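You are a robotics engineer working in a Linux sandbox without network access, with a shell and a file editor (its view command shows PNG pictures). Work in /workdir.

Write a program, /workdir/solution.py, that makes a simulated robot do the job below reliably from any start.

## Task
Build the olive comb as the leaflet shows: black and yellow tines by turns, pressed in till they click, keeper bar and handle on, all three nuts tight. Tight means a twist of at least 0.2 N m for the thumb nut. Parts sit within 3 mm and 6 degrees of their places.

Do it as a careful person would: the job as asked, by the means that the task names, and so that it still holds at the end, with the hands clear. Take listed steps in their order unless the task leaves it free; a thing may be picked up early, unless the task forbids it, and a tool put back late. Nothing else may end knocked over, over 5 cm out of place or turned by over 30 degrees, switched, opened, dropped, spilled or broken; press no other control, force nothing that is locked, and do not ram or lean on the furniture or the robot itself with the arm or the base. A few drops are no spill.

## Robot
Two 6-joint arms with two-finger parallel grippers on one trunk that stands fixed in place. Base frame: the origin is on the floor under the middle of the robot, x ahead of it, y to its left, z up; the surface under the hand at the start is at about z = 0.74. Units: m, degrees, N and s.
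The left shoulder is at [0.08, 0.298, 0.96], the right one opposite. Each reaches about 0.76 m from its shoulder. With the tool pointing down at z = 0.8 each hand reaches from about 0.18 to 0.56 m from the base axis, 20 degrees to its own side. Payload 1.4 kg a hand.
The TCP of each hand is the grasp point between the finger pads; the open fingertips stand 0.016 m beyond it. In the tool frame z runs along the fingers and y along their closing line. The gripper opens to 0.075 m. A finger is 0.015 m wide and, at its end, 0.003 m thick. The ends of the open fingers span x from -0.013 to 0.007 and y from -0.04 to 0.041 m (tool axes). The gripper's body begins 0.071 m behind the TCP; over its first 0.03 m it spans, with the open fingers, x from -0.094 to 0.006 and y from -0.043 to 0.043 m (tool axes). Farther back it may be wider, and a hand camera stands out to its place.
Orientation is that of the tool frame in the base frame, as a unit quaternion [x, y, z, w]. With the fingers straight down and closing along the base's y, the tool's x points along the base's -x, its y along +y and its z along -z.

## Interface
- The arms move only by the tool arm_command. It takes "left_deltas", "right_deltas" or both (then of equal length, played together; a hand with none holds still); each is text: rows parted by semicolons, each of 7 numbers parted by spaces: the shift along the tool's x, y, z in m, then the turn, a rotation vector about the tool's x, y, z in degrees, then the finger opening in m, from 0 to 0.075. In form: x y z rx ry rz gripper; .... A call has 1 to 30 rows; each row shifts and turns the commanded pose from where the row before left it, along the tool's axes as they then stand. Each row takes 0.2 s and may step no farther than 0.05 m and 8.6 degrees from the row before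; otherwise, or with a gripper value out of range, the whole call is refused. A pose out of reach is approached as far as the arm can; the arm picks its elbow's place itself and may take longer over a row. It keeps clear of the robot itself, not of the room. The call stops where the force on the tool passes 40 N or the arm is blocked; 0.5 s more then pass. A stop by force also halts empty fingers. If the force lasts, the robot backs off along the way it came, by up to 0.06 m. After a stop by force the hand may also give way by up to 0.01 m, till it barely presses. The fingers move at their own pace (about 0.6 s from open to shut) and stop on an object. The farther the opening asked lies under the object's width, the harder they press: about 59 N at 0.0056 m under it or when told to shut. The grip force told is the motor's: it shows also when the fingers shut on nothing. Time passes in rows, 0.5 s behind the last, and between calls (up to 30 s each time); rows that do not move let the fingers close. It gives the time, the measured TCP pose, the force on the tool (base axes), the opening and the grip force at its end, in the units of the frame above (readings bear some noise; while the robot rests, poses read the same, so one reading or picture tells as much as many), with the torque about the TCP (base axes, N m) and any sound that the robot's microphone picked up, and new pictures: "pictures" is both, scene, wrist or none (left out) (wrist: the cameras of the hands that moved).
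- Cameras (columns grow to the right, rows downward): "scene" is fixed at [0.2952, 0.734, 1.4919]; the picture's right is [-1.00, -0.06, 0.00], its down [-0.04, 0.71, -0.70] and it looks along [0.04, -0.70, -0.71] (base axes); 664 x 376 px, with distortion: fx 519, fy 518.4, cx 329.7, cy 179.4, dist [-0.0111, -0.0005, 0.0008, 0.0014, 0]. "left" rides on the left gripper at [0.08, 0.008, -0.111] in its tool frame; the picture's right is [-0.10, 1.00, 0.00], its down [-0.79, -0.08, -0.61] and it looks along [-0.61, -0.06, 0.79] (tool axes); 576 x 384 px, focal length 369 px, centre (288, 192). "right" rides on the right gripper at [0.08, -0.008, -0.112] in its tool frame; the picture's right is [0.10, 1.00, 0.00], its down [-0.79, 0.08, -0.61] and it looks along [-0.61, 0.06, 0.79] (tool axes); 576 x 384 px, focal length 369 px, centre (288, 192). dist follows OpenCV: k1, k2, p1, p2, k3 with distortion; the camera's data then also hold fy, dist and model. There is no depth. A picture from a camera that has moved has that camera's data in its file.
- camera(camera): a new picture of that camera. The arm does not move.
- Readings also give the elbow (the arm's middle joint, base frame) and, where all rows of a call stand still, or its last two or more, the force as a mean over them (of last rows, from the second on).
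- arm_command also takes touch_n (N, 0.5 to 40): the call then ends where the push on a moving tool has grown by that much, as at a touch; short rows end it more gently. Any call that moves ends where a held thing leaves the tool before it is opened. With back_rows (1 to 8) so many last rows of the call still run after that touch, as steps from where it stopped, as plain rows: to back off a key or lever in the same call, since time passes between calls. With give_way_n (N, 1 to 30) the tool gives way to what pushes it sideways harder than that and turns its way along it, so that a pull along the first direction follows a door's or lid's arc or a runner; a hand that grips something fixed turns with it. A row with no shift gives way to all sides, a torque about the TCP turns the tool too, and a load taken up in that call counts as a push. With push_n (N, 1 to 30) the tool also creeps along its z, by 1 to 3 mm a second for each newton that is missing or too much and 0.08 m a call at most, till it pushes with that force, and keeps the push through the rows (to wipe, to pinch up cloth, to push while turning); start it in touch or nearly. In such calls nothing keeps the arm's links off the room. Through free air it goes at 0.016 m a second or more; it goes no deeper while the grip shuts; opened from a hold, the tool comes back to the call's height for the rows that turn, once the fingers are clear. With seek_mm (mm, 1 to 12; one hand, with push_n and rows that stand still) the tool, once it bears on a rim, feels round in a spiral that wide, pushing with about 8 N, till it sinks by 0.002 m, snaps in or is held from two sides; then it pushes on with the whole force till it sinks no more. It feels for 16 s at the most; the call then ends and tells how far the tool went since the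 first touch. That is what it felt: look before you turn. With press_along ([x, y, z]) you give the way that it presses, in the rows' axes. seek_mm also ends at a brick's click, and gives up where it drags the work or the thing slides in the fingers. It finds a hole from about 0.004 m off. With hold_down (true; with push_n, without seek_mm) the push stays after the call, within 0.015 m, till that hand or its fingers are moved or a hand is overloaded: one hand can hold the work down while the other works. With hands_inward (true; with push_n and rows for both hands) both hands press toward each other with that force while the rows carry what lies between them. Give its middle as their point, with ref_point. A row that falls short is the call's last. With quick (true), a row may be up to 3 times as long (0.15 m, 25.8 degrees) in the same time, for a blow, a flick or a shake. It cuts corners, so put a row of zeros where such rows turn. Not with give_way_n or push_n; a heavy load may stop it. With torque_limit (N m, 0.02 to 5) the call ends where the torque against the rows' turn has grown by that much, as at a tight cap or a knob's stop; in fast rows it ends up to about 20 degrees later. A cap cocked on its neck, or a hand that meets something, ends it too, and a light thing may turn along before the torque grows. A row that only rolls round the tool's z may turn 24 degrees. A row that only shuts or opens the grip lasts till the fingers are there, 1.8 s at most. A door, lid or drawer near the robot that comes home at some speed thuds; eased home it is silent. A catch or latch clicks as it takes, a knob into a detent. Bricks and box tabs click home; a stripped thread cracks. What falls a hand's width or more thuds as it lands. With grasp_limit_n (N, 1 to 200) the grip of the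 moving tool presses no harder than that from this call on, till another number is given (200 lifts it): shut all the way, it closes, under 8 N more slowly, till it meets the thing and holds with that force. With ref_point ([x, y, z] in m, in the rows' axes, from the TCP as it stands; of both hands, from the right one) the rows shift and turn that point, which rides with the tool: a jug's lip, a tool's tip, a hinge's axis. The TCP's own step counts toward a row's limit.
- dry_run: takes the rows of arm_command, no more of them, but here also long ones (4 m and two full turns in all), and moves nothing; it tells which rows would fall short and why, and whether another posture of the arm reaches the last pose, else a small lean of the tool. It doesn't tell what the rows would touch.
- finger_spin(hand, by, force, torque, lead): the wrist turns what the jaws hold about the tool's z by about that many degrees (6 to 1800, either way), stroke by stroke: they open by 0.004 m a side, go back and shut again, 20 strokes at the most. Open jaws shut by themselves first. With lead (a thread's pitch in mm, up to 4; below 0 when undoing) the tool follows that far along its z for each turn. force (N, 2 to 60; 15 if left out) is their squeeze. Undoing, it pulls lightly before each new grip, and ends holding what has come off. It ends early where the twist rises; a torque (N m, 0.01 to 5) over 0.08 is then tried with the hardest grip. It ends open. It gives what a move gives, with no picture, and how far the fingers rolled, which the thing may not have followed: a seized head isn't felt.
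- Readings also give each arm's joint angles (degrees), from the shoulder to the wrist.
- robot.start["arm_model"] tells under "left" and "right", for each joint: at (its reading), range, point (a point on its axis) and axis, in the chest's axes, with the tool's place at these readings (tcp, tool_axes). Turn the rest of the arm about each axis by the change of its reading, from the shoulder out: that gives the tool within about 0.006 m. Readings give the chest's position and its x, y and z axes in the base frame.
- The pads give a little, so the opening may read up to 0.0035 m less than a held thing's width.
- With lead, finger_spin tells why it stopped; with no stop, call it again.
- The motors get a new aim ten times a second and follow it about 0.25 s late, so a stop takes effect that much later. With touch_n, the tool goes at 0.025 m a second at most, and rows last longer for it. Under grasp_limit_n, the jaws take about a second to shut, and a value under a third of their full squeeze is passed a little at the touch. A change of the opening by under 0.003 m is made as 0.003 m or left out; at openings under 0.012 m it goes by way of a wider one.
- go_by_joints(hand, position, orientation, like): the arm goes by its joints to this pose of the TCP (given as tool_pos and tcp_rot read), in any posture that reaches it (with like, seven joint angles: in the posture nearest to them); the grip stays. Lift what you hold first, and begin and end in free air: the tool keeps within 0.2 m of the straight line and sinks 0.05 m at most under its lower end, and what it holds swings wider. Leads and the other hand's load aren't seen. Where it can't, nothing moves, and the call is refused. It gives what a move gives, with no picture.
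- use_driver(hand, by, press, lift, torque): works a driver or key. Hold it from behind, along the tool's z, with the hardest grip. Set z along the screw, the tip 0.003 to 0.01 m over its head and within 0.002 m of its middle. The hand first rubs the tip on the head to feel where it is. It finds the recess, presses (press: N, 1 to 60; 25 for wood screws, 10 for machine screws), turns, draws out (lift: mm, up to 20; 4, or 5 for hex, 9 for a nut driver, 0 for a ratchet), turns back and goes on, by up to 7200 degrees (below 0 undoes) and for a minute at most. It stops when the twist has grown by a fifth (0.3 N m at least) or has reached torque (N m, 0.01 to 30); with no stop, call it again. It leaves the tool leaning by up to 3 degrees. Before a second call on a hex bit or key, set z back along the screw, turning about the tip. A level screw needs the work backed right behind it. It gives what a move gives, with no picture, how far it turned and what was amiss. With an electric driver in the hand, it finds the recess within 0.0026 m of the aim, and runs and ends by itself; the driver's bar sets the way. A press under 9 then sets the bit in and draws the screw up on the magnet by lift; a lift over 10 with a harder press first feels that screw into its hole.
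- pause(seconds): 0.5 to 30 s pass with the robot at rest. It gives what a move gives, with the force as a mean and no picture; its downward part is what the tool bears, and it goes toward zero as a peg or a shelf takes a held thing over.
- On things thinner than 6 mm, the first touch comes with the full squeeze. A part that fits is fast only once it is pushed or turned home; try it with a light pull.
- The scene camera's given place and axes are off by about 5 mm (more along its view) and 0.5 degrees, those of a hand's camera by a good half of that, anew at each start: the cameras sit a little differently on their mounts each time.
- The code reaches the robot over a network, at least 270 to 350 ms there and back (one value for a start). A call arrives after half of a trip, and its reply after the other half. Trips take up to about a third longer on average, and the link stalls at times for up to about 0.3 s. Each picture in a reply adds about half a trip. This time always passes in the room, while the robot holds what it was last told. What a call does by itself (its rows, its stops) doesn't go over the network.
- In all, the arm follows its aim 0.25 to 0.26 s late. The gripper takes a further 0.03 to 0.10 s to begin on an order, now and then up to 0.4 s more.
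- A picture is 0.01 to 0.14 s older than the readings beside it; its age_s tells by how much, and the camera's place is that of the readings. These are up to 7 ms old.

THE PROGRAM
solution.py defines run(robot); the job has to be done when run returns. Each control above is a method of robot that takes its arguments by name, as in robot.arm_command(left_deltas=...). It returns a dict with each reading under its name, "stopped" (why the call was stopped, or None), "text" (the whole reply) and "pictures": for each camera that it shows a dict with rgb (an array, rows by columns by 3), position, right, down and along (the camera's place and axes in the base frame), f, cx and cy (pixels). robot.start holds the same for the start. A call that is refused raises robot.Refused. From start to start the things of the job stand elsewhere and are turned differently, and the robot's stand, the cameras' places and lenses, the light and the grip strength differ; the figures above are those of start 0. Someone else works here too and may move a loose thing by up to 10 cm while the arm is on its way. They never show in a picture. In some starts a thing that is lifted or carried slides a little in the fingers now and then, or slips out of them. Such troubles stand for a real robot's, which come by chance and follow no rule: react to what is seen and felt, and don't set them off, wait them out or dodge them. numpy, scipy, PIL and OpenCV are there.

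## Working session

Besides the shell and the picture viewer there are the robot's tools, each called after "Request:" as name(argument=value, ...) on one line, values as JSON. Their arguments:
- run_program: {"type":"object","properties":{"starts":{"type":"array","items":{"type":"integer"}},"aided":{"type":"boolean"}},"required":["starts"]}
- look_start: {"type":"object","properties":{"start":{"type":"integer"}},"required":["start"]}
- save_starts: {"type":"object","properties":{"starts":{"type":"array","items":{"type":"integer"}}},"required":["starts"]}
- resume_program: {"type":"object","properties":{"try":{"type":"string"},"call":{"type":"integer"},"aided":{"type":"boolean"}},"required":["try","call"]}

Start 0 reads:
time: 0.0
left_tool_pos: [0.29, 0.2692, 0.9924]
left_tcp_rot: [-0.001, 1.0, -0.003, 0.004]
left_contact_force: [-0.3, 0.9, -0.3]
left_ft_torque: [0.02, -0.03, -0.01]
left_finger_gap: 0.0751
left_gripper_force: 0.1
left_joint angles: [6.2, 0.3, 0.0, 101.4, 77.8, 89.7, 6.3]
left_elbow: [0.0811, 0.298, 1.2239]
right_tool_pos: [0.3009, -0.3944, 0.9575]
right_tcp_rot: [0.002, 1.0, -0.008, -0.002]
right_contact_force: [1.1, -0.5, 0.0]
right_ft_torque: [-0.03, 0.02, 0.0]
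right_finger_gap: 0.0751
right_gripper_force: 0.1
right_joint angles: [-17.8, 6.3, 0.0, 103.1, 70.5, 91.0, -17.6]
right_elbow: [0.1068, -0.3151, 1.2219]
chest position: [0.0001, -0.0002, 0.96]
chest axes: [[1.0, 0.0, 0.0], [0.0, 1.0, 0.0], [0.0, 0.0, 1.0]]
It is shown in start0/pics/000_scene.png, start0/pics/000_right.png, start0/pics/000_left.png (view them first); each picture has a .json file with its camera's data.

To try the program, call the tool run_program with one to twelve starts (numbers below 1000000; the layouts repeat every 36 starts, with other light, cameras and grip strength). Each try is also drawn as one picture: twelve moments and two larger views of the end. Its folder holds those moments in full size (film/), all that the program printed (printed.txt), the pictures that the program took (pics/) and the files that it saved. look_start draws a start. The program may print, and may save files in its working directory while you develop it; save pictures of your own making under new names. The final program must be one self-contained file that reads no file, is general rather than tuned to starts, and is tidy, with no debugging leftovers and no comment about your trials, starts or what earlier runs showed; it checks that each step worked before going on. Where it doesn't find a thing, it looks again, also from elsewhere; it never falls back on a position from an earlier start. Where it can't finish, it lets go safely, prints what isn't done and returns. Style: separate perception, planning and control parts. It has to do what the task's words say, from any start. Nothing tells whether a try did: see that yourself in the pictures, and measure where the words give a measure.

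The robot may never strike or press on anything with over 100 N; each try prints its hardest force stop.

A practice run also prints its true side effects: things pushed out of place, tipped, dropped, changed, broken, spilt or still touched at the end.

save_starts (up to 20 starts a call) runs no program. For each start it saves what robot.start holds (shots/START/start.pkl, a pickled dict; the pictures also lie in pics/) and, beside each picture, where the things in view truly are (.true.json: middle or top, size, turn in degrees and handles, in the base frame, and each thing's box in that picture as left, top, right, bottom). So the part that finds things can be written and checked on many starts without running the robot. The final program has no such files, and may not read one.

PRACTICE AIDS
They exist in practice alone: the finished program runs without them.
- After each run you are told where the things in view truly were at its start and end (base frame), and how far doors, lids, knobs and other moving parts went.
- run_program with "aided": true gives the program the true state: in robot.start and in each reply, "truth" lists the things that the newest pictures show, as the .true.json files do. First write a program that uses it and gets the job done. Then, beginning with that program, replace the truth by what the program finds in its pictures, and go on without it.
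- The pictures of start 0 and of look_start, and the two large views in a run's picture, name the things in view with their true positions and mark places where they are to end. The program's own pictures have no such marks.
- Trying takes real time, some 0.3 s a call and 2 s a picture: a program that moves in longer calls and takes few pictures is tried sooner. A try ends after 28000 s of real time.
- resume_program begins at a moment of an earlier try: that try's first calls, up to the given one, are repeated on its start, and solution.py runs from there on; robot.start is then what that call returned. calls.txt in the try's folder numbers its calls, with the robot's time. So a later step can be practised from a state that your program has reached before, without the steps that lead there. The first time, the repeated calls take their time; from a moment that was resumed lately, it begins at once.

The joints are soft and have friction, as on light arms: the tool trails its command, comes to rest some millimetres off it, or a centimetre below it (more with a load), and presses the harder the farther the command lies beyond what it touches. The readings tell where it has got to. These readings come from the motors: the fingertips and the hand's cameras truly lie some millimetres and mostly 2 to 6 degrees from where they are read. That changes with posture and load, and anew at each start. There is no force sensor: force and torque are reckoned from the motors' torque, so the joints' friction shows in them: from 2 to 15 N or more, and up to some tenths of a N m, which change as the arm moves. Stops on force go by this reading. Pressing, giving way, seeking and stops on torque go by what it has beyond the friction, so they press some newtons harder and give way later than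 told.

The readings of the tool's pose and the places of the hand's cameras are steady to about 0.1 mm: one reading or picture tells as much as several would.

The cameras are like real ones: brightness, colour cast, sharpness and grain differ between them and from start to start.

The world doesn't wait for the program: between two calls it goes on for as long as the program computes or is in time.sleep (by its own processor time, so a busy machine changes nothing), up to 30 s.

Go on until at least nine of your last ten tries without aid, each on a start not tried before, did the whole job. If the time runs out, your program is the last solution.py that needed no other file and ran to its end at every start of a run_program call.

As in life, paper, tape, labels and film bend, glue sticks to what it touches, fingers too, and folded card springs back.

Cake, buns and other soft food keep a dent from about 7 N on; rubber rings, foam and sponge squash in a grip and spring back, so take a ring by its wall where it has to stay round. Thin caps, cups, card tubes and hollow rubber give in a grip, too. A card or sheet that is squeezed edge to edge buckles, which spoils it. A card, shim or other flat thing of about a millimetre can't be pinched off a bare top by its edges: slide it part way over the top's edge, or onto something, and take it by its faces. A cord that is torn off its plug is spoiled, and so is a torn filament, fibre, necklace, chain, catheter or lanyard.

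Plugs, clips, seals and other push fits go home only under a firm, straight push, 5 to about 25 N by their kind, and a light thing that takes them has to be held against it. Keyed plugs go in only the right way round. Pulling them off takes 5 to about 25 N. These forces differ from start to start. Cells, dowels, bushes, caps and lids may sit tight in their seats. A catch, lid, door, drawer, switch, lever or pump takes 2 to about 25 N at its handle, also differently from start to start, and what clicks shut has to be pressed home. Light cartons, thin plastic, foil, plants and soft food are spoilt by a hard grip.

```bash
cd /workdir && ls -laR . | head -50 && for f in start0/pics/*.json; do echo $f; cat $f; echo; done; nproc; free -g; python3 -V
```

```text
.:
total 16
drwxr-xr-x  4 agent agent 4096 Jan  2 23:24 .
drwxr-xr-x 22 root  root  4096 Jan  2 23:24 ..
drwxr-xr-x  2 agent agent 4096 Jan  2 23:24 pics
drwxr-xr-x  3 agent agent 4096 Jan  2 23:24 start0

./pics:
total 8
drwxr-xr-x 2 agent agent 4096 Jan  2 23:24 .
drwxr-xr-x 4 agent agent 4096 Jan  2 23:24 ..

./start0:
total 12
drwxr-xr-x 3 agent agent 4096 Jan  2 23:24 .
drwxr-xr-x 4 agent agent 4096 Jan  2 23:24 ..
drwxr-xr-x 2 agent agent 4096 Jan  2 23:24 pics

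./start0/pics:
total 972
drwxr-xr-x 2 agent agent   4096 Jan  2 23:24 .
drwxr-xr-x 3 agent agent   4096 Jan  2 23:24 ..
-rw-r--r-- 1 agent agent    198 Jan  1  1970 000_left.json
-rw-r--r-- 1 agent agent 296709 Jan  1  1970 000_left.png
-rw-r--r-- 1 agent agent    194 Jan  1  1970 000_right.json
-rw-r--r-- 1 agent agent 277983 Jan  1  1970 000_right.png
-rw-r--r-- 1 agent agent    277 Jan  1  1970 000_scene.json
-rw-r--r-- 1 agent agent 396302 Jan  1  1970 000_scene.png
start0/pics/000_left.json
{"position": [0.2095, 0.2777, 1.103], "right": [0.0958, 0.9954, -0.0052], "down": [0.782, -0.0721, 0.6191], "along": [0.6159, -0.0635, -0.7853], "f": 368.6, "cx": 288.0, "cy": 192.0, "age_s": 0.136}
start0/pics/000_right.json
{"position": [0.2206, -0.3993, 1.07], "right": [-0.0934, 0.9955, -0.016], "down": [0.7903, 0.084, 0.607], "along": [0.6055, 0.044, -0.7946], "f": 368.6, "cx": 288.0, "cy": 192.0, "age_s": 0.113}
start0/pics/000_scene.json
{"position": [0.2952, 0.734, 1.4919], "right": [-0.9982, -0.0608, 0.0], "down": [-0.0433, 0.7108, -0.7021], "along": [0.0427, -0.7008, -0.7121], "f": 519.0, "cx": 329.7, "cy": 179.4, "fy": 518.4, "dist": [-0.0111, -0.0005, 0.0008, 0.0014, 0], "model": "radial", "age_s": 0.128}
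2
               total        used        free      shared  buff/cache   available
Mem:               3           0           3           0           0           3
Swap:              0           0           0
Python 3.13.15
```

View /workdir/start0/pics/000_scene.png

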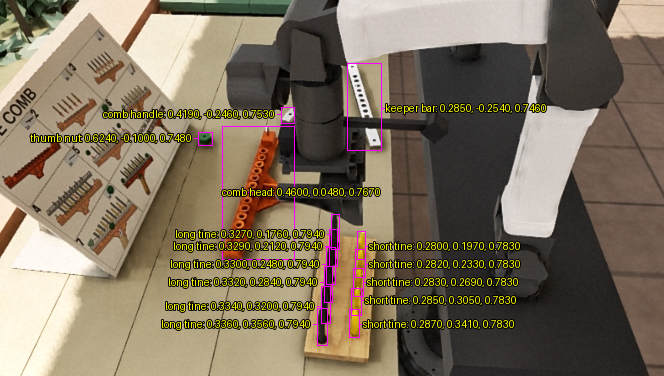

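View /workdir/start0/pics/000_right.png

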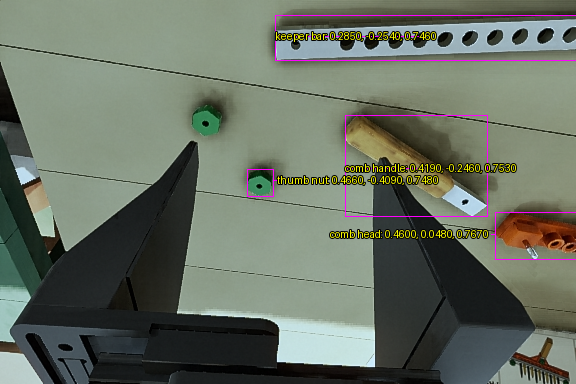

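View /workdir/start0/pics/000_left.png

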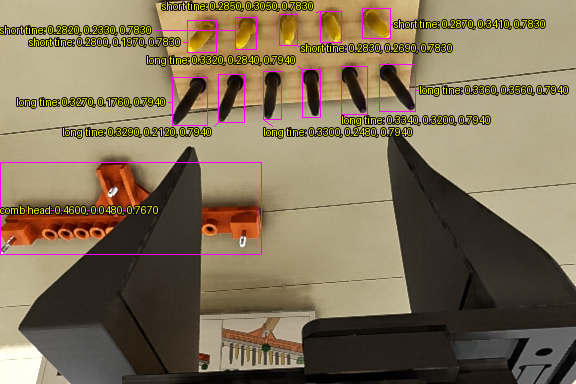

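Request:
save_starts(starts=[0,1,2,3,4,5,6,7,8,9,10,11,12,13,14,15,16,17,18,19])

```text
shots/0: start.pkl, pics/000_scene.true.json, pics/000_right.true.json, pics/000_left.true.json
shots/1: start.pkl, pics/000_scene.true.json, pics/000_right.true.json, pics/000_left.true.json
shots/2: start.pkl, pics/000_scene.true.json, pics/000_right.true.json, pics/000_left.true.json
shots/3: start.pkl, pics/000_scene.true.json, pics/000_right.true.json, pics/000_left.true.json
shots/4: start.pkl, pics/000_scene.true.json, pics/000_right.true.json, pics/000_left.true.json
shots/5: start.pkl, pics/000_scene.true.json, pics/000_right.true.json, pics/000_left.true.json
shots/6: start.pkl, pics/000_scene.true.json, pics/000_right.true.json, pics/000_left.true.json
shots/7: start.pkl, pics/000_scene.true.json, pics/000_right.true.json, pics/000_left.true.json
shots/8: start.pkl, pics/000_scene.true.json, pics/000_right.true.json, pics/000_left.true.json
shots/9: start.pkl, pics/000_scene.true.json, pics/000_right.true.json, pics/000_left.true.json
shots/10: start.pkl, pics/000_scene.true.json, pics/000_right.true.json, pics/000_left.true.json
shots/11: start.pkl, pics/000_scene.true.json, pics/000_right.true.json, pics/000_left.true.json
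shots/12: start.pkl, pics/000_scene.true.json, pics/000_right.true.json, pics/000_left.true.json
shots/13: start.pkl, pics/000_scene.true.json, pics/000_right.true.json, pics/000_left.true.json
shots/14: start.pkl, pics/000_scene.true.json, pics/000_right.true.json, pics/000_left.true.json
shots/15: start.pkl, pics/000_scene.true.json, pics/000_right.true.json, pics/000_left.true.json
shots/16: start.pkl, pics/000_scene.true.json, pics/000_right.true.json, pics/000_left.true.json
shots/17: start.pkl, pics/000_scene.true.json, pics/000_right.true.json, pics/000_left.true.json
shots/18: start.pkl, pics/000_scene.true.json, pics/000_right.true.json, pics/000_left.true.json
shots/19: start.pkl, pics/000_scene.true.json, pics/000_right.true.json, pics/000_left.true.json
```

Request:
save_starts(starts=[20,21,22,23,24,25,26,27,28,29,30,31,32,33,34,35])

```text
shots/20: start.pkl, pics/000_scene.true.json, pics/000_right.true.json, pics/000_left.true.json
shots/21: start.pkl, pics/000_scene.true.json, pics/000_right.true.json, pics/000_left.true.json
shots/22: start.pkl, pics/000_scene.true.json, pics/000_right.true.json, pics/000_left.true.json
shots/23: start.pkl, pics/000_scene.true.json, pics/000_right.true.json, pics/000_left.true.json
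shots/24: start.pkl, pics/000_scene.true.json, pics/000_right.true.json, pics/000_left.true.json
shots/25: start.pkl, pics/000_scene.true.json, pics/000_right.true.json, pics/000_left.true.json
shots/26: start.pkl, pics/000_scene.true.json, pics/000_right.true.json, pics/000_left.true.json
shots/27: start.pkl, pics/000_scene.true.json, pics/000_right.true.json, pics/000_left.true.json
shots/28: start.pkl, pics/000_scene.true.json, pics/000_right.true.json, pics/000_left.true.json
shots/29: start.pkl, pics/000_scene.true.json, pics/000_right.true.json, pics/000_left.true.json
shots/30: start.pkl, pics/000_scene.true.json, pics/000_right.true.json, pics/000_left.true.json
shots/31: start.pkl, pics/000_scene.true.json, pics/000_right.true.json, pics/000_left.true.json
shots/32: start.pkl, pics/000_scene.true.json, pics/000_right.true.json, pics/000_left.true.json
shots/33: start.pkl, pics/000_scene.true.json, pics/000_right.true.json, pics/000_left.true.json
shots/34: start.pkl, pics/000_scene.true.json, pics/000_right.true.json, pics/000_left.true.json
shots/35: start.pkl, pics/000_scene.true.json, pics/000_right.true.json, pics/000_left.true.json
```

```bash
cd /workdir && ls shots/0 shots/0/pics && cat shots/0/pics/000_scene.true.json; echo; python3 -c "
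import pickle
d=pickle.load(open('shots/0/start.pkl','rb'))
for k,v in d.items():
    if k=='pictures':
        for c,p in v.items():
            print(c,{a:(b if a!='rgb' else b.shape) for a,b in p.items()})
    else: print(k,v)
"; pip list 2>/dev/null
```

```text
shots/0:
pics
start.pkl

shots/0/pics:
000_left.json
000_left.png
000_left.true.json
000_right.json
000_right.png
000_right.true.json
000_scene.json
000_scene.png
000_scene.true.json
{"time_s": 0.0, "things": [{"name": "comb head", "centre": [0.46, 0.048, 0.767], "size": [0.32, 0.104, 0.053], "yaw": -94.0, "tilt": 0, "foot_top_z": [0.74, 0.793], "box": [222, 126, 294, 259]}, {"name": "keeper bar", "centre": [0.285, -0.254, 0.746], "size": [0.32, 0.024, 0.012], "yaw": -79.0, "tilt": 0, "foot_top_z": [0.74, 0.752], "box": [347, 63, 381, 150]}, {"name": "comb handle", "centre": [0.419, -0.246, 0.753], "size": [0.026, 0.184, 0.026], "yaw": -25.0, "tilt": 0, "foot_top_z": [0.74, 0.766], "box": [281, 107, 294, 123]}, {"name": "long tine", "centre": [0.336, 0.356, 0.794], "size": [0.016, 0.016, 0.099], "yaw": -93.0, "tilt": 0, "foot_top_z": [0.745, 0.844], "box": [317, 308, 327, 345]}, {"name": "long tine", "centre": [0.334, 0.32, 0.794], "size": [0.016, 0.016, 0.099], "yaw": -93.0, "tilt": 0, "foot_top_z": [0.745, 0.844], "box": [321, 286, 330, 323]}, {"name": "long tine", "centre": [0.332, 0.284, 0.794], "size": [0.016, 0.016, 0.099], "yaw": -93.0, "tilt": 0, "foot_top_z": [0.745, 0.844], "box": [324, 266, 332, 302]}, {"name": "long tine", "centre": [0.33, 0.248, 0.794], "size": [0.016, 0.016, 0.099], "yaw": -93.0, "tilt": 0, "foot_top_z": [0.745, 0.844], "box": [326, 247, 335, 284]}, {"name": "long tine", "centre": [0.329, 0.212, 0.794], "size": [0.016, 0.016, 0.099], "yaw": -93.0, "tilt": 0, "foot_top_z": [0.745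, 0.844], "box": [329, 229, 337, 266]}, {"name": "long tine", "centre": [0.327, 0.176, 0.794], "size": [0.016, 0.016, 0.099], "yaw": -93.0, "tilt": 0, "foot_top_z": [0.745, 0.844], "box": [331, 214, 339, 249]}, {"name": "short tine", "centre": [0.287, 0.341, 0.783], "size": [0.016, 0.016, 0.077], "yaw": -93.0, "tilt": 0, "foot_top_z": [0.745, 0.822], "box": [349, 309, 359, 337]}, {"name": "short tine", "centre": [0.285, 0.305, 0.783], "size": [0.016, 0.016, 0.077], "yaw": -93.0, "tilt": 0, "foot_top_z": [0.745, 0.822], "box": [351, 288, 361, 315]}, {"name": "short tine", "centre": [0.283, 0.269, 0.783], "size": [0.016, 0.016, 0.077], "yaw": -93.0, "tilt": 0, "foot_top_z": [0.745, 0.822], "box": [353, 268, 363, 296]}, {"name": "short tine", "centre": [0.282, 0.233, 0.783], "size": [0.016, 0.016, 0.077], "yaw": -93.0, "tilt": 0, "foot_top_z": [0.745, 0.822], "box": [355, 249, 365, 277]}, {"name": "short tine", "centre": [0.28, 0.197, 0.783], "size": [0.016, 0.016, 0.077], "yaw": -93.0, "tilt": 0, "foot_top_z": [0.745, 0.822], "box": [357, 231, 365, 259]}, {"name": "thumb nut", "centre": [0.624, -0.1, 0.748], "size": [0.027, 0.027, 0.017], "yaw": 83.0, "tilt": 0, "foot_top_z": [0.74, 0.757], "box": [198, 132, 212, 145]}, {"name": "thumb nut", "centre": [0.466, -0.409, 0.748], "size": [0.027, 0.027, 0.017], "yaw": -91.0, "tilt": 0, "foot_top_z": [0.74, 0.757]}]}
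stopped None
text time: 0.0
left_tool_pos: [0.29, 0.2692, 0.9924]
left_tcp_rot: [-0.001, 1.0, -0.003, 0.004]
left_contact_force: [-0.3, 0.9, -0.3]
left_ft_torque: [0.02, -0.03, -0.01]
left_finger_gap: 0.0751
left_gripper_force: 0.1
left_joint angles: [6.2, 0.3, 0.0, 101.4, 77.8, 89.7, 6.3]
left_elbow: [0.0811, 0.298, 1.2239]
right_tool_pos: [0.3009, -0.3944, 0.9575]
right_tcp_rot: [0.002, 1.0, -0.008, -0.002]
right_contact_force: [1.1, -0.5, 0.0]
right_ft_torque: [-0.03, 0.02, 0.0]
right_finger_gap: 0.0751
right_gripper_force: 0.1
right_joint angles: [-17.8, 6.3, 0.0, 103.1, 70.5, 91.0, -17.6]
right_elbow: [0.1068, -0.3151, 1.2219]
chest position: [0.0001, -0.0002, 0.96]
chest axes: [[1.0, 0.0, 0.0], [0.0, 1.0, 0.0], [0.0, 0.0, 1.0]]
time 0.0
left_tool_pos [0.29, 0.2692, 0.9924]
left_tcp_rot [-0.001, 1.0, -0.003, 0.004]
left_contact_force [-0.3, 0.9, -0.3]
left_ft_torque [0.02, -0.03, -0.01]
left_finger_gap 0.0751
left_gripper_force 0.1
left_joint angles [6.2, 0.3, 0.0, 101.4, 77.8, 89.7, 6.3]
left_elbow [0.0811, 0.298, 1.2239]
right_tool_pos [0.3009, -0.3944, 0.9575]
right_tcp_rot [0.002, 1.0, -0.008, -0.002]
right_contact_force [1.1, -0.5, 0.0]
right_ft_torque [-0.03, 0.02, 0.0]
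right_finger_gap 0.0751
right_gripper_force 0.1
right_joint angles [-17.8, 6.3, 0.0, 103.1, 70.5, 91.0, -17.6]
right_elbow [0.1068, -0.3151, 1.2219]
chest position [0.0001, -0.0002, 0.96]
chest axes [[1.0, 0.0, 0.0], [0.0, 1.0, 0.0], [0.0, 0.0, 1.0]]
scene {'position': array([0.2952, 0.734 , 1.4919]), 'right': array([-0.9982, -0.0608,  0.    ]), 'down': array([-0.0433,  0.7108, -0.7021]), 'along': array([ 0.0427, -0.7008, -0.7121]), 'f': 519.0, 'cx': 329.7, 'cy': 179.4, 'fy': 518.4, 'dist': array([-0.0111, -0.0005,  0.0008,  0.0014,  0.    ]), 'model': 'radial', 'age_s': 0.128, 'rgb': (376, 664, 3)}
right {'position': array([ 0.2206, -0.3993,  1.07  ]), 'right': array([-0.0934,  0.9955, -0.016 ]), 'down': array([0.7903, 0.084 , 0.607 ]), 'along': array([ 0.6055,  0.044 , -0.7946]), 'f': 368.6, 'cx': 288.0, 'cy': 192.0, 'age_s': 0.113, 'rgb': (384, 576, 3)}
left {'position': array([0.2095, 0.2777, 1.103 ]), 'right': array([ 0.0958,  0.9954, -0.0052]), 'down': array([ 0.782 , -0.0721,  0.6191]), 'along': array([ 0.6159, -0.0635, -0.7853]), 'f': 368.6, 'cx': 288.0, 'cy': 192.0, 'age_s': 0.136, 'rgb': (384, 576, 3)}
arm_model {'left': {'at': [6.24, 0.3, 0.0, 101.38, 77.77, 89.73, 6.34], 'range': [[-148.0, 173.0], [-88.0, 118.0], [0.0, 0.0], [2.0, 175.0], [-88.0, 88.0], [2.0, 178.0], [-118.0, 118.0]], 'point': [[0.06, 0.3, -0.0409], [0.0799, 0.2978, 0.0], [0.0799, 0.2978, 0.0], [0.0813, 0.2977, 0.264], [0.3318, 0.2703, 0.2731], [0.3718, 0.2659, 0.1995], [0.3328, 0.27, 0.1639]], 'axis': [[0.0, 0.0, -1.0], [0.1087, 0.9941, 0.0], [0.0, 0.0, 0.0], [0.1087, 0.9941, 0.0], [0.1087, 0.9941, 0.0], [0.994, -0.1087, 0.0095], [-0.0089, 0.0057, 0.9999]], 'slides': [False, False, False, False, False, False, False], 'tcp': [0.29, 0.2692, 0.0325], 'tool_axes': [[-1.0, -0.0018, -0.0089], [-0.0018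, 1.0, -0.0057], [0.0089, -0.0057, -0.9999]]}, 'right': {'at': [-17.81, 6.31, 0.0, 103.12, 70.52, 90.97, -17.57], 'range': [[-148.0, 173.0], [-88.0, 118.0], [0.0, 0.0], [2.0, 175.0], [-88.0, 88.0], [2.0, 178.0], [-118.0, 118.0]], 'point': [[0.06, -0.3, -0.0409], [0.079, -0.3061, 0.0], [0.079, -0.3061, 0.0], [0.1067, -0.315, 0.2624], [0.3457, -0.3917, 0.2375], [0.3833, -0.4039, 0.1635], [0.3456, -0.3924, 0.1282]], 'axis': [[0.0, 0.0, 1.0], [0.3058, 0.9521, 0.0], [0.0, 0.0, 0.0], [0.3058, 0.9521, 0.0], [0.3058, 0.9521, 0.0], [-0.9521, 0.3058, -0.0008], [-0.0044, -0.0163, -0.9999]], 'slides': [False, False, False, False, False, False, False], 'tcp': [0.301, -0.3943, -0.0026], 'tool_axes': [[-1.0, 0.0041, 0.0043], [0.0041, 0.9999, -0.0163], [-0.0044, -0.0163, -0.9999]]}}
```

```bash
cd /workdir && mkdir -p v && python3 -c "
import cv2,numpy as np
ims=[cv2.imread(f'shots/{i}/pics/000_scene.png') for i in range(36)]
for k in range(4):
    g=np.vstack([np.hstack(ims[k*9+r*3:k*9+r*3+3]) for r in range(3)])
    cv2.imwrite(f'v/scenes{k}.png',g)
"
```

```text
(no output)
```

View /workdir/v/scenes0.png

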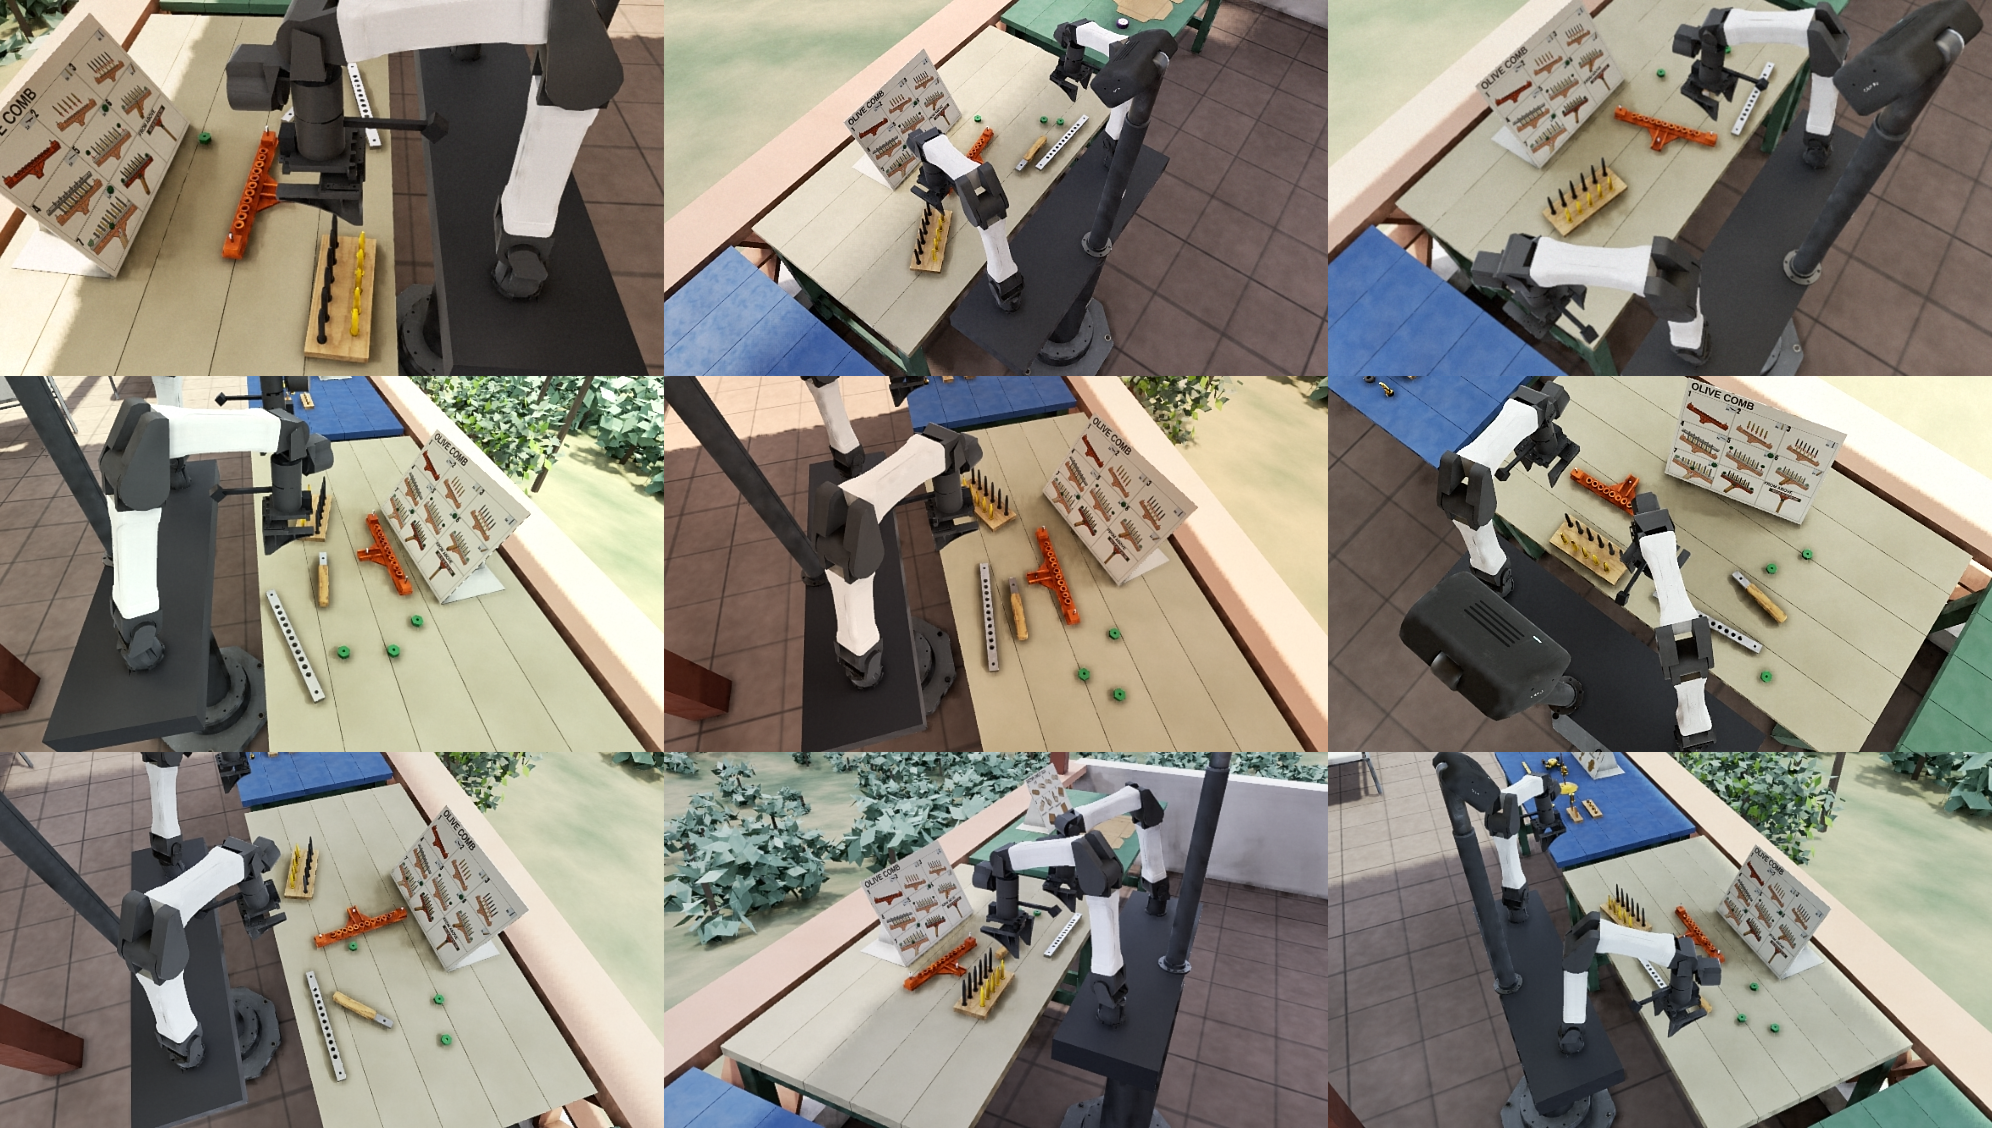

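```bash
cd /workdir && cat > tab.py <<'E'
import json,pickle,numpy as np
def truth(i):
    T=[]
    for c in ['scene','left','right']:
        for t in json.load(open(f'shots/{i}/pics/000_{c}.true.json'))['things']:
            if not any(t['name']==u['name'] and np.allclose(t.get('centre',0),u.get('centre',0),atol=.002) for u in T): T.append(t)
    return T
if __name__=='__main__':
  names=set()
  for i in range(36):
    T=truth(i); d=pickle.load(open(f'shots/{i}/start.pkl','rb'))
    s=f'{i:2d} '
    for n in ['comb head','keeper bar','comb handle']:
        t=[t for t in T if t['name']==n]
        s+= ('%.2f,%.2f,%4d'%(*t[0]['centre'][:2],t[0]['yaw']) if t else '-').ljust(17)
    L=[t for t in T if 'tine' in t['name']]
    if L: s+='rack %d %.2f,%.2f,%4d '%(len(L),*np.mean([t['centre'][:2] for t in L],0),L[0]['yaw'])
    s+=' nuts '+' '.join('%.2f,%.2f'%tuple(t['centre'][:2]) for t in T if 'nut' in t['name'])
    s+=' z%.3f'%T[0]['foot_top_z'][0]+' ch%.3f'%d['chest position'][2]
    print(s)
    for t in T: names.add((t['name'],tuple(t.get('size',()))))
  print(names)
E
python3 tab.py; python3 -c "import cv2,scipy,numpy;print(cv2.__version__,scipy.__version__,numpy.__version__)"; python3 -c "import matplotlib"; python3 -c "import torch"; which gcc g++ cc
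```

```text
 0 0.46,0.05, -94   0.28,-0.25, -79  0.42,-0.25, -25  rack 11 0.31,0.27, -93  nuts 0.62,-0.10 0.47,-0.41 z0.740 ch0.960
 1 0.48,-0.09, -83  0.29,-0.37, -92  0.35,-0.24,   2  rack 11 0.41,0.24, -60  nuts 0.61,-0.27 0.40,-0.41 z0.740 ch0.960
 2 0.48,-0.20,-165  0.33,-0.48, -82  0.48,-0.45,  27  rack 11 0.53,0.10,-103  nuts 0.62,-0.40 0.50,-0.61 z0.740 ch0.960
 3 0.61,0.00, -88   0.34,-0.24, 105  0.44,-0.07,  -9  rack 11 0.46,0.20,-107  nuts 0.64,-0.25 0.56,-0.32 z0.740 ch0.960
 4 0.55,-0.10, -92  0.36,-0.17, -99  0.45,-0.18,  -7  rack 11 0.45,0.22, -67  nuts 0.67,-0.32 0.55,-0.40 z0.740 ch0.960
 5 0.49,0.24,  94   0.32,-0.16, -83  0.46,-0.24,  -9  rack 11 0.30,0.21, -88  nuts 0.55,-0.23 0.64,-0.28 z0.740 ch0.960
 6 0.60,0.02,-175   0.40,-0.28, -90  0.51,-0.28,-135  rack 11 0.47,0.27,-112  nuts 0.55,-0.08 0.73,-0.32 z0.740 ch0.960
 7 0.60,0.14,-101   0.34,-0.21,  88  0.48,-0.06, 179  rack 12 0.45,0.21, -89  nuts 0.48,-0.30 z0.740 ch0.960
 8 0.62,0.05, -89   0.42,-0.12, -86  0.50,-0.20,  10  rack 11 0.45,0.26, -79  nuts 0.70,-0.26 0.59,-0.36 z0.740 ch0.960
 9 0.69,0.17,  90   0.43,-0.16, -89  0.55,-0.24, 178  rack 11 0.50,0.26, -55  nuts 0.67,-0.22 0.60,-0.17 z0.740 ch0.960
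10 0.62,0.12, -85   0.39,-0.12, -91  0.49,-0.22, 145  rack 11 0.45,0.24, -89  nuts 0.65,-0.15 0.62,-0.22 z0.740 ch0.960
11 0.42,-0.05,-100  0.24,-0.28,-103  0.34,-0.35, 169  rack 11 0.43,0.28,-119  nuts 0.51,-0.32 0.54,-0.40 z0.740 ch0.960
12 0.66,-0.10,  78  0.41,-0.28, -83  0.49,-0.36,   3  rack 11 0.44,0.18, -61  nuts 0.66,-0.31 0.54,-0.39 z0.740 ch0.960
13 0.55,-0.17, -86  0.31,-0.37, -74  0.39,-0.34,   0  rack 11 0.39,0.22,-101  nuts 0.45,-0.40 0.45,-0.30 z0.740 ch0.960
14 0.65,-0.11, -90  0.43,-0.47, -96  0.60,-0.42,  24  rack 11 0.48,0.07, -86  nuts 0.73,-0.41 0.69,-0.50 z0.740 ch0.960
15 0.60,0.05,  95   0.32,-0.20,  96  0.49,-0.28, -21  rack 11 0.43,0.28, -88  nuts 0.76,-0.23 0.58,-0.21 z0.740 ch0.960
16 0.55,-0.04,  83  0.34,-0.19, -68  0.44,-0.29,   0  rack 11 0.43,0.27, -68  nuts 0.52,-0.31 0.52,-0.43 z0.740 ch0.960
17 0.54,0.08, -93   0.27,-0.26, -90  0.40,-0.17, -21  rack 11 0.38,0.21, -70  nuts 0.53,-0.21 0.43,-0.35 z0.740 ch0.960
18 0.68,0.13,  95   0.42,-0.31,  92  0.60,-0.19,   3  rack 11 0.50,0.17,-124  nuts 0.53,-0.19 0.71,-0.31 z0.740 ch0.960
19 0.54,0.19, -95   0.29,-0.20, -86  0.53,-0.15,  -5  rack 11 0.32,0.27, -73  nuts 0.52,-0.33 0.40,-0.23 z0.740 ch0.960
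20 0.63,-0.02, -86  0.39,-0.30, -77  0.48,-0.20,  -6  rack 11 0.45,0.29,-109  nuts 0.60,-0.27 0.61,-0.33 z0.740 ch0.960
21 0.58,0.02,-108   0.33,-0.19,  92  0.40,-0.30,  -1  rack 11 0.39,0.18, -77  nuts 0.57,-0.30 0.54,-0.38 z0.740 ch0.960
22 0.61,-0.03,-103  0.34,-0.25, -91  0.44,-0.13, 144  rack 11 0.53,0.31, -79  nuts 0.58,-0.35 0.57,-0.42 z0.740 ch0.960
23 0.64,-0.00,  93  0.46,-0.26, -92  0.53,-0.27,   6  rack 11 0.46,0.18, -77  nuts 0.68,-0.23 0.67,-0.40 z0.740 ch0.960
24 0.59,-0.03, 161  0.45,-0.31, -68  0.61,-0.25, 169  rack 11 0.47,0.21, -72  nuts 0.73,-0.35 0.62,-0.38 z0.740 ch0.960
25 0.44,0.18, -96   0.27,-0.18,  96  0.42,-0.19, -37  rack 11 0.31,0.20, -91  nuts 0.52,-0.23 0.50,-0.33 z0.740 ch0.960
26 0.56,0.04, -92   0.36,-0.22,  84  0.50,-0.22,-127  rack 11 0.39,0.25, -79  nuts 0.69,-0.15 0.57,-0.34 z0.740 ch0.960
27 0.41,0.12, 176   0.24,-0.13, -78  0.33,-0.05,-174  rack 11 0.45,0.39,-111  nuts 0.56,-0.15 0.46,-0.13 z0.740 ch0.960
28 0.54,-0.01, -94  0.32,-0.22, -90  0.47,-0.28,-116  rack 11 0.49,0.32,-123  nuts 0.69,-0.26 0.61,-0.30 z0.740 ch0.960
29 0.56,0.10, -83   0.34,-0.17, -77  0.47,-0.28,  36  rack 11 0.37,0.35, -96  nuts 0.71,-0.20 0.57,-0.29 z0.740 ch0.960
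30 0.62,-0.01, -85  0.40,-0.35,-102  0.48,-0.24,  -2  rack 11 0.48,0.25, -94  nuts 0.73,-0.31 0.63,-0.22 z0.740 ch0.960
31 0.55,0.11,  97   0.38,-0.18,  85  0.56,-0.17,   6  rack 11 0.41,0.18, -86  nuts 0.68,-0.29 0.62,-0.25 z0.740 ch0.960
32 0.74,-0.06, -87  0.44,-0.35, -78  0.57,-0.18,  28  rack 11 0.50,0.16, -85  nuts 0.66,-0.29 0.67,-0.42 z0.740 ch0.960
33 0.62,0.22,  80   0.36,-0.14, -81  0.56,-0.06,  -9  rack 11 0.45,0.37, -82  nuts 0.51,-0.20 0.68,-0.21 z0.740 ch0.960
34 0.59,0.08,  92   0.34,-0.21, 102  0.46,-0.09, -12  rack 11 0.45,0.28, -89  nuts 0.61,-0.12 0.77,-0.21 z0.740 ch0.960
35 0.52,0.13, -89   0.32,-0.13,  95  0.39,-0.13,   4  rack 11 0.35,0.33, -79  nuts 0.45,-0.13 0.47,-0.22 z0.740 ch0.960
{('tine board', (0.224, 0.096, 0.016)), ('comb head', (0.32, 0.104, 0.053)), ('short tine', (0.016, 0.016, 0.077)), ('long tine', (0.016, 0.016, 0.099)), ('keeper bar', (0.32, 0.024, 0.012)), ('comb handle', (0.026, 0.184, 0.026)), ('thumb nut', (0.027, 0.027, 0.017))}
4.12.0 1.16.1 2.3.5Traceback (most recent call last):
  File "<string>", line 1, in <module>
    import matplotlib
ModuleNotFoundError: No module named 'matplotlib'
Traceback (most recent call last):
  File "<string>", line 1, in <module>
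    import torch
ModuleNotFoundError: No module named 'torch'
which: no gcc in (/usr/local/sbin:/usr/local/bin:/usr/sbin:/usr/bin:/sbin:/bin)
which: no g++ in (/usr/local/sbin:/usr/local/bin:/usr/sbin:/usr/bin:/sbin:/bin)
which: no cc in (/usr/local/sbin:/usr/local/bin:/usr/sbin:/usr/bin:/sbin:/bin)
```

Request:
look_start(start=5)

```text
time: 0.0
left_tool_pos: [0.3311, 0.3755, 0.9597]
left_tcp_rot: [0.004, 1.0, 0.004, 0.006]
left_contact_force: [-0.2, -0.2, -0.4]
left_ft_torque: [0.0, -0.01, 0.02]
left_finger_gap: 0.0749
left_gripper_force: 0.0
left_joint angles: [-13.2, 10.7, 0.0, 97.4, 71.1, 90.3, -13.7]
left_elbow: [0.1272, 0.3158, 1.2189]
right_tool_pos: [0.2726, 0.0033, 0.9589]
right_tcp_rot: [-0.002, 1.0, 0.002, -0.003]
right_contact_force: [0.6, 0.2, 0.7]
right_ft_torque: [0.02, 0.0, -0.01]
right_finger_gap: 0.0749
right_gripper_force: 0.1
right_joint angles: [49.7, 28.3, 0.0, 74.0, 77.7, 89.7, 49.5]
right_elbow: [0.1542, -0.1891, 1.1921]
chest position: [-0.0, 0.0001, 0.9602]
chest axes: [[1.0, 0.0, 0.0], [0.0, 1.0, 0.0], [0.0, 0.0, 1.0]]
pictures: runs/003_start5/pics/000_scene.png, runs/003_start5/pics/000_right.png, runs/003_start5/pics/000_left.png
```

```bash
cd /workdir && python3 -c "
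import cv2,numpy as np
a=cv2.imread('runs/003_start5/pics/000_scene.png')
cv2.imwrite('v/a.png',cv2.resize(a,None,fx=2.5,fy=2.5,interpolation=cv2.INTER_CUBIC))
ims=[cv2.imread(f'shots/{i}/pics/000_{c}.png') for i in range(36) for c in ['right','left']]
for k in range(6):
    g=np.vstack([np.hstack(ims[k*12+r*4:k*12+r*4+4]) for r in range(3)])
    cv2.imwrite(f'v/hands{k}.png',g)
"
```

```text
(no output)
```

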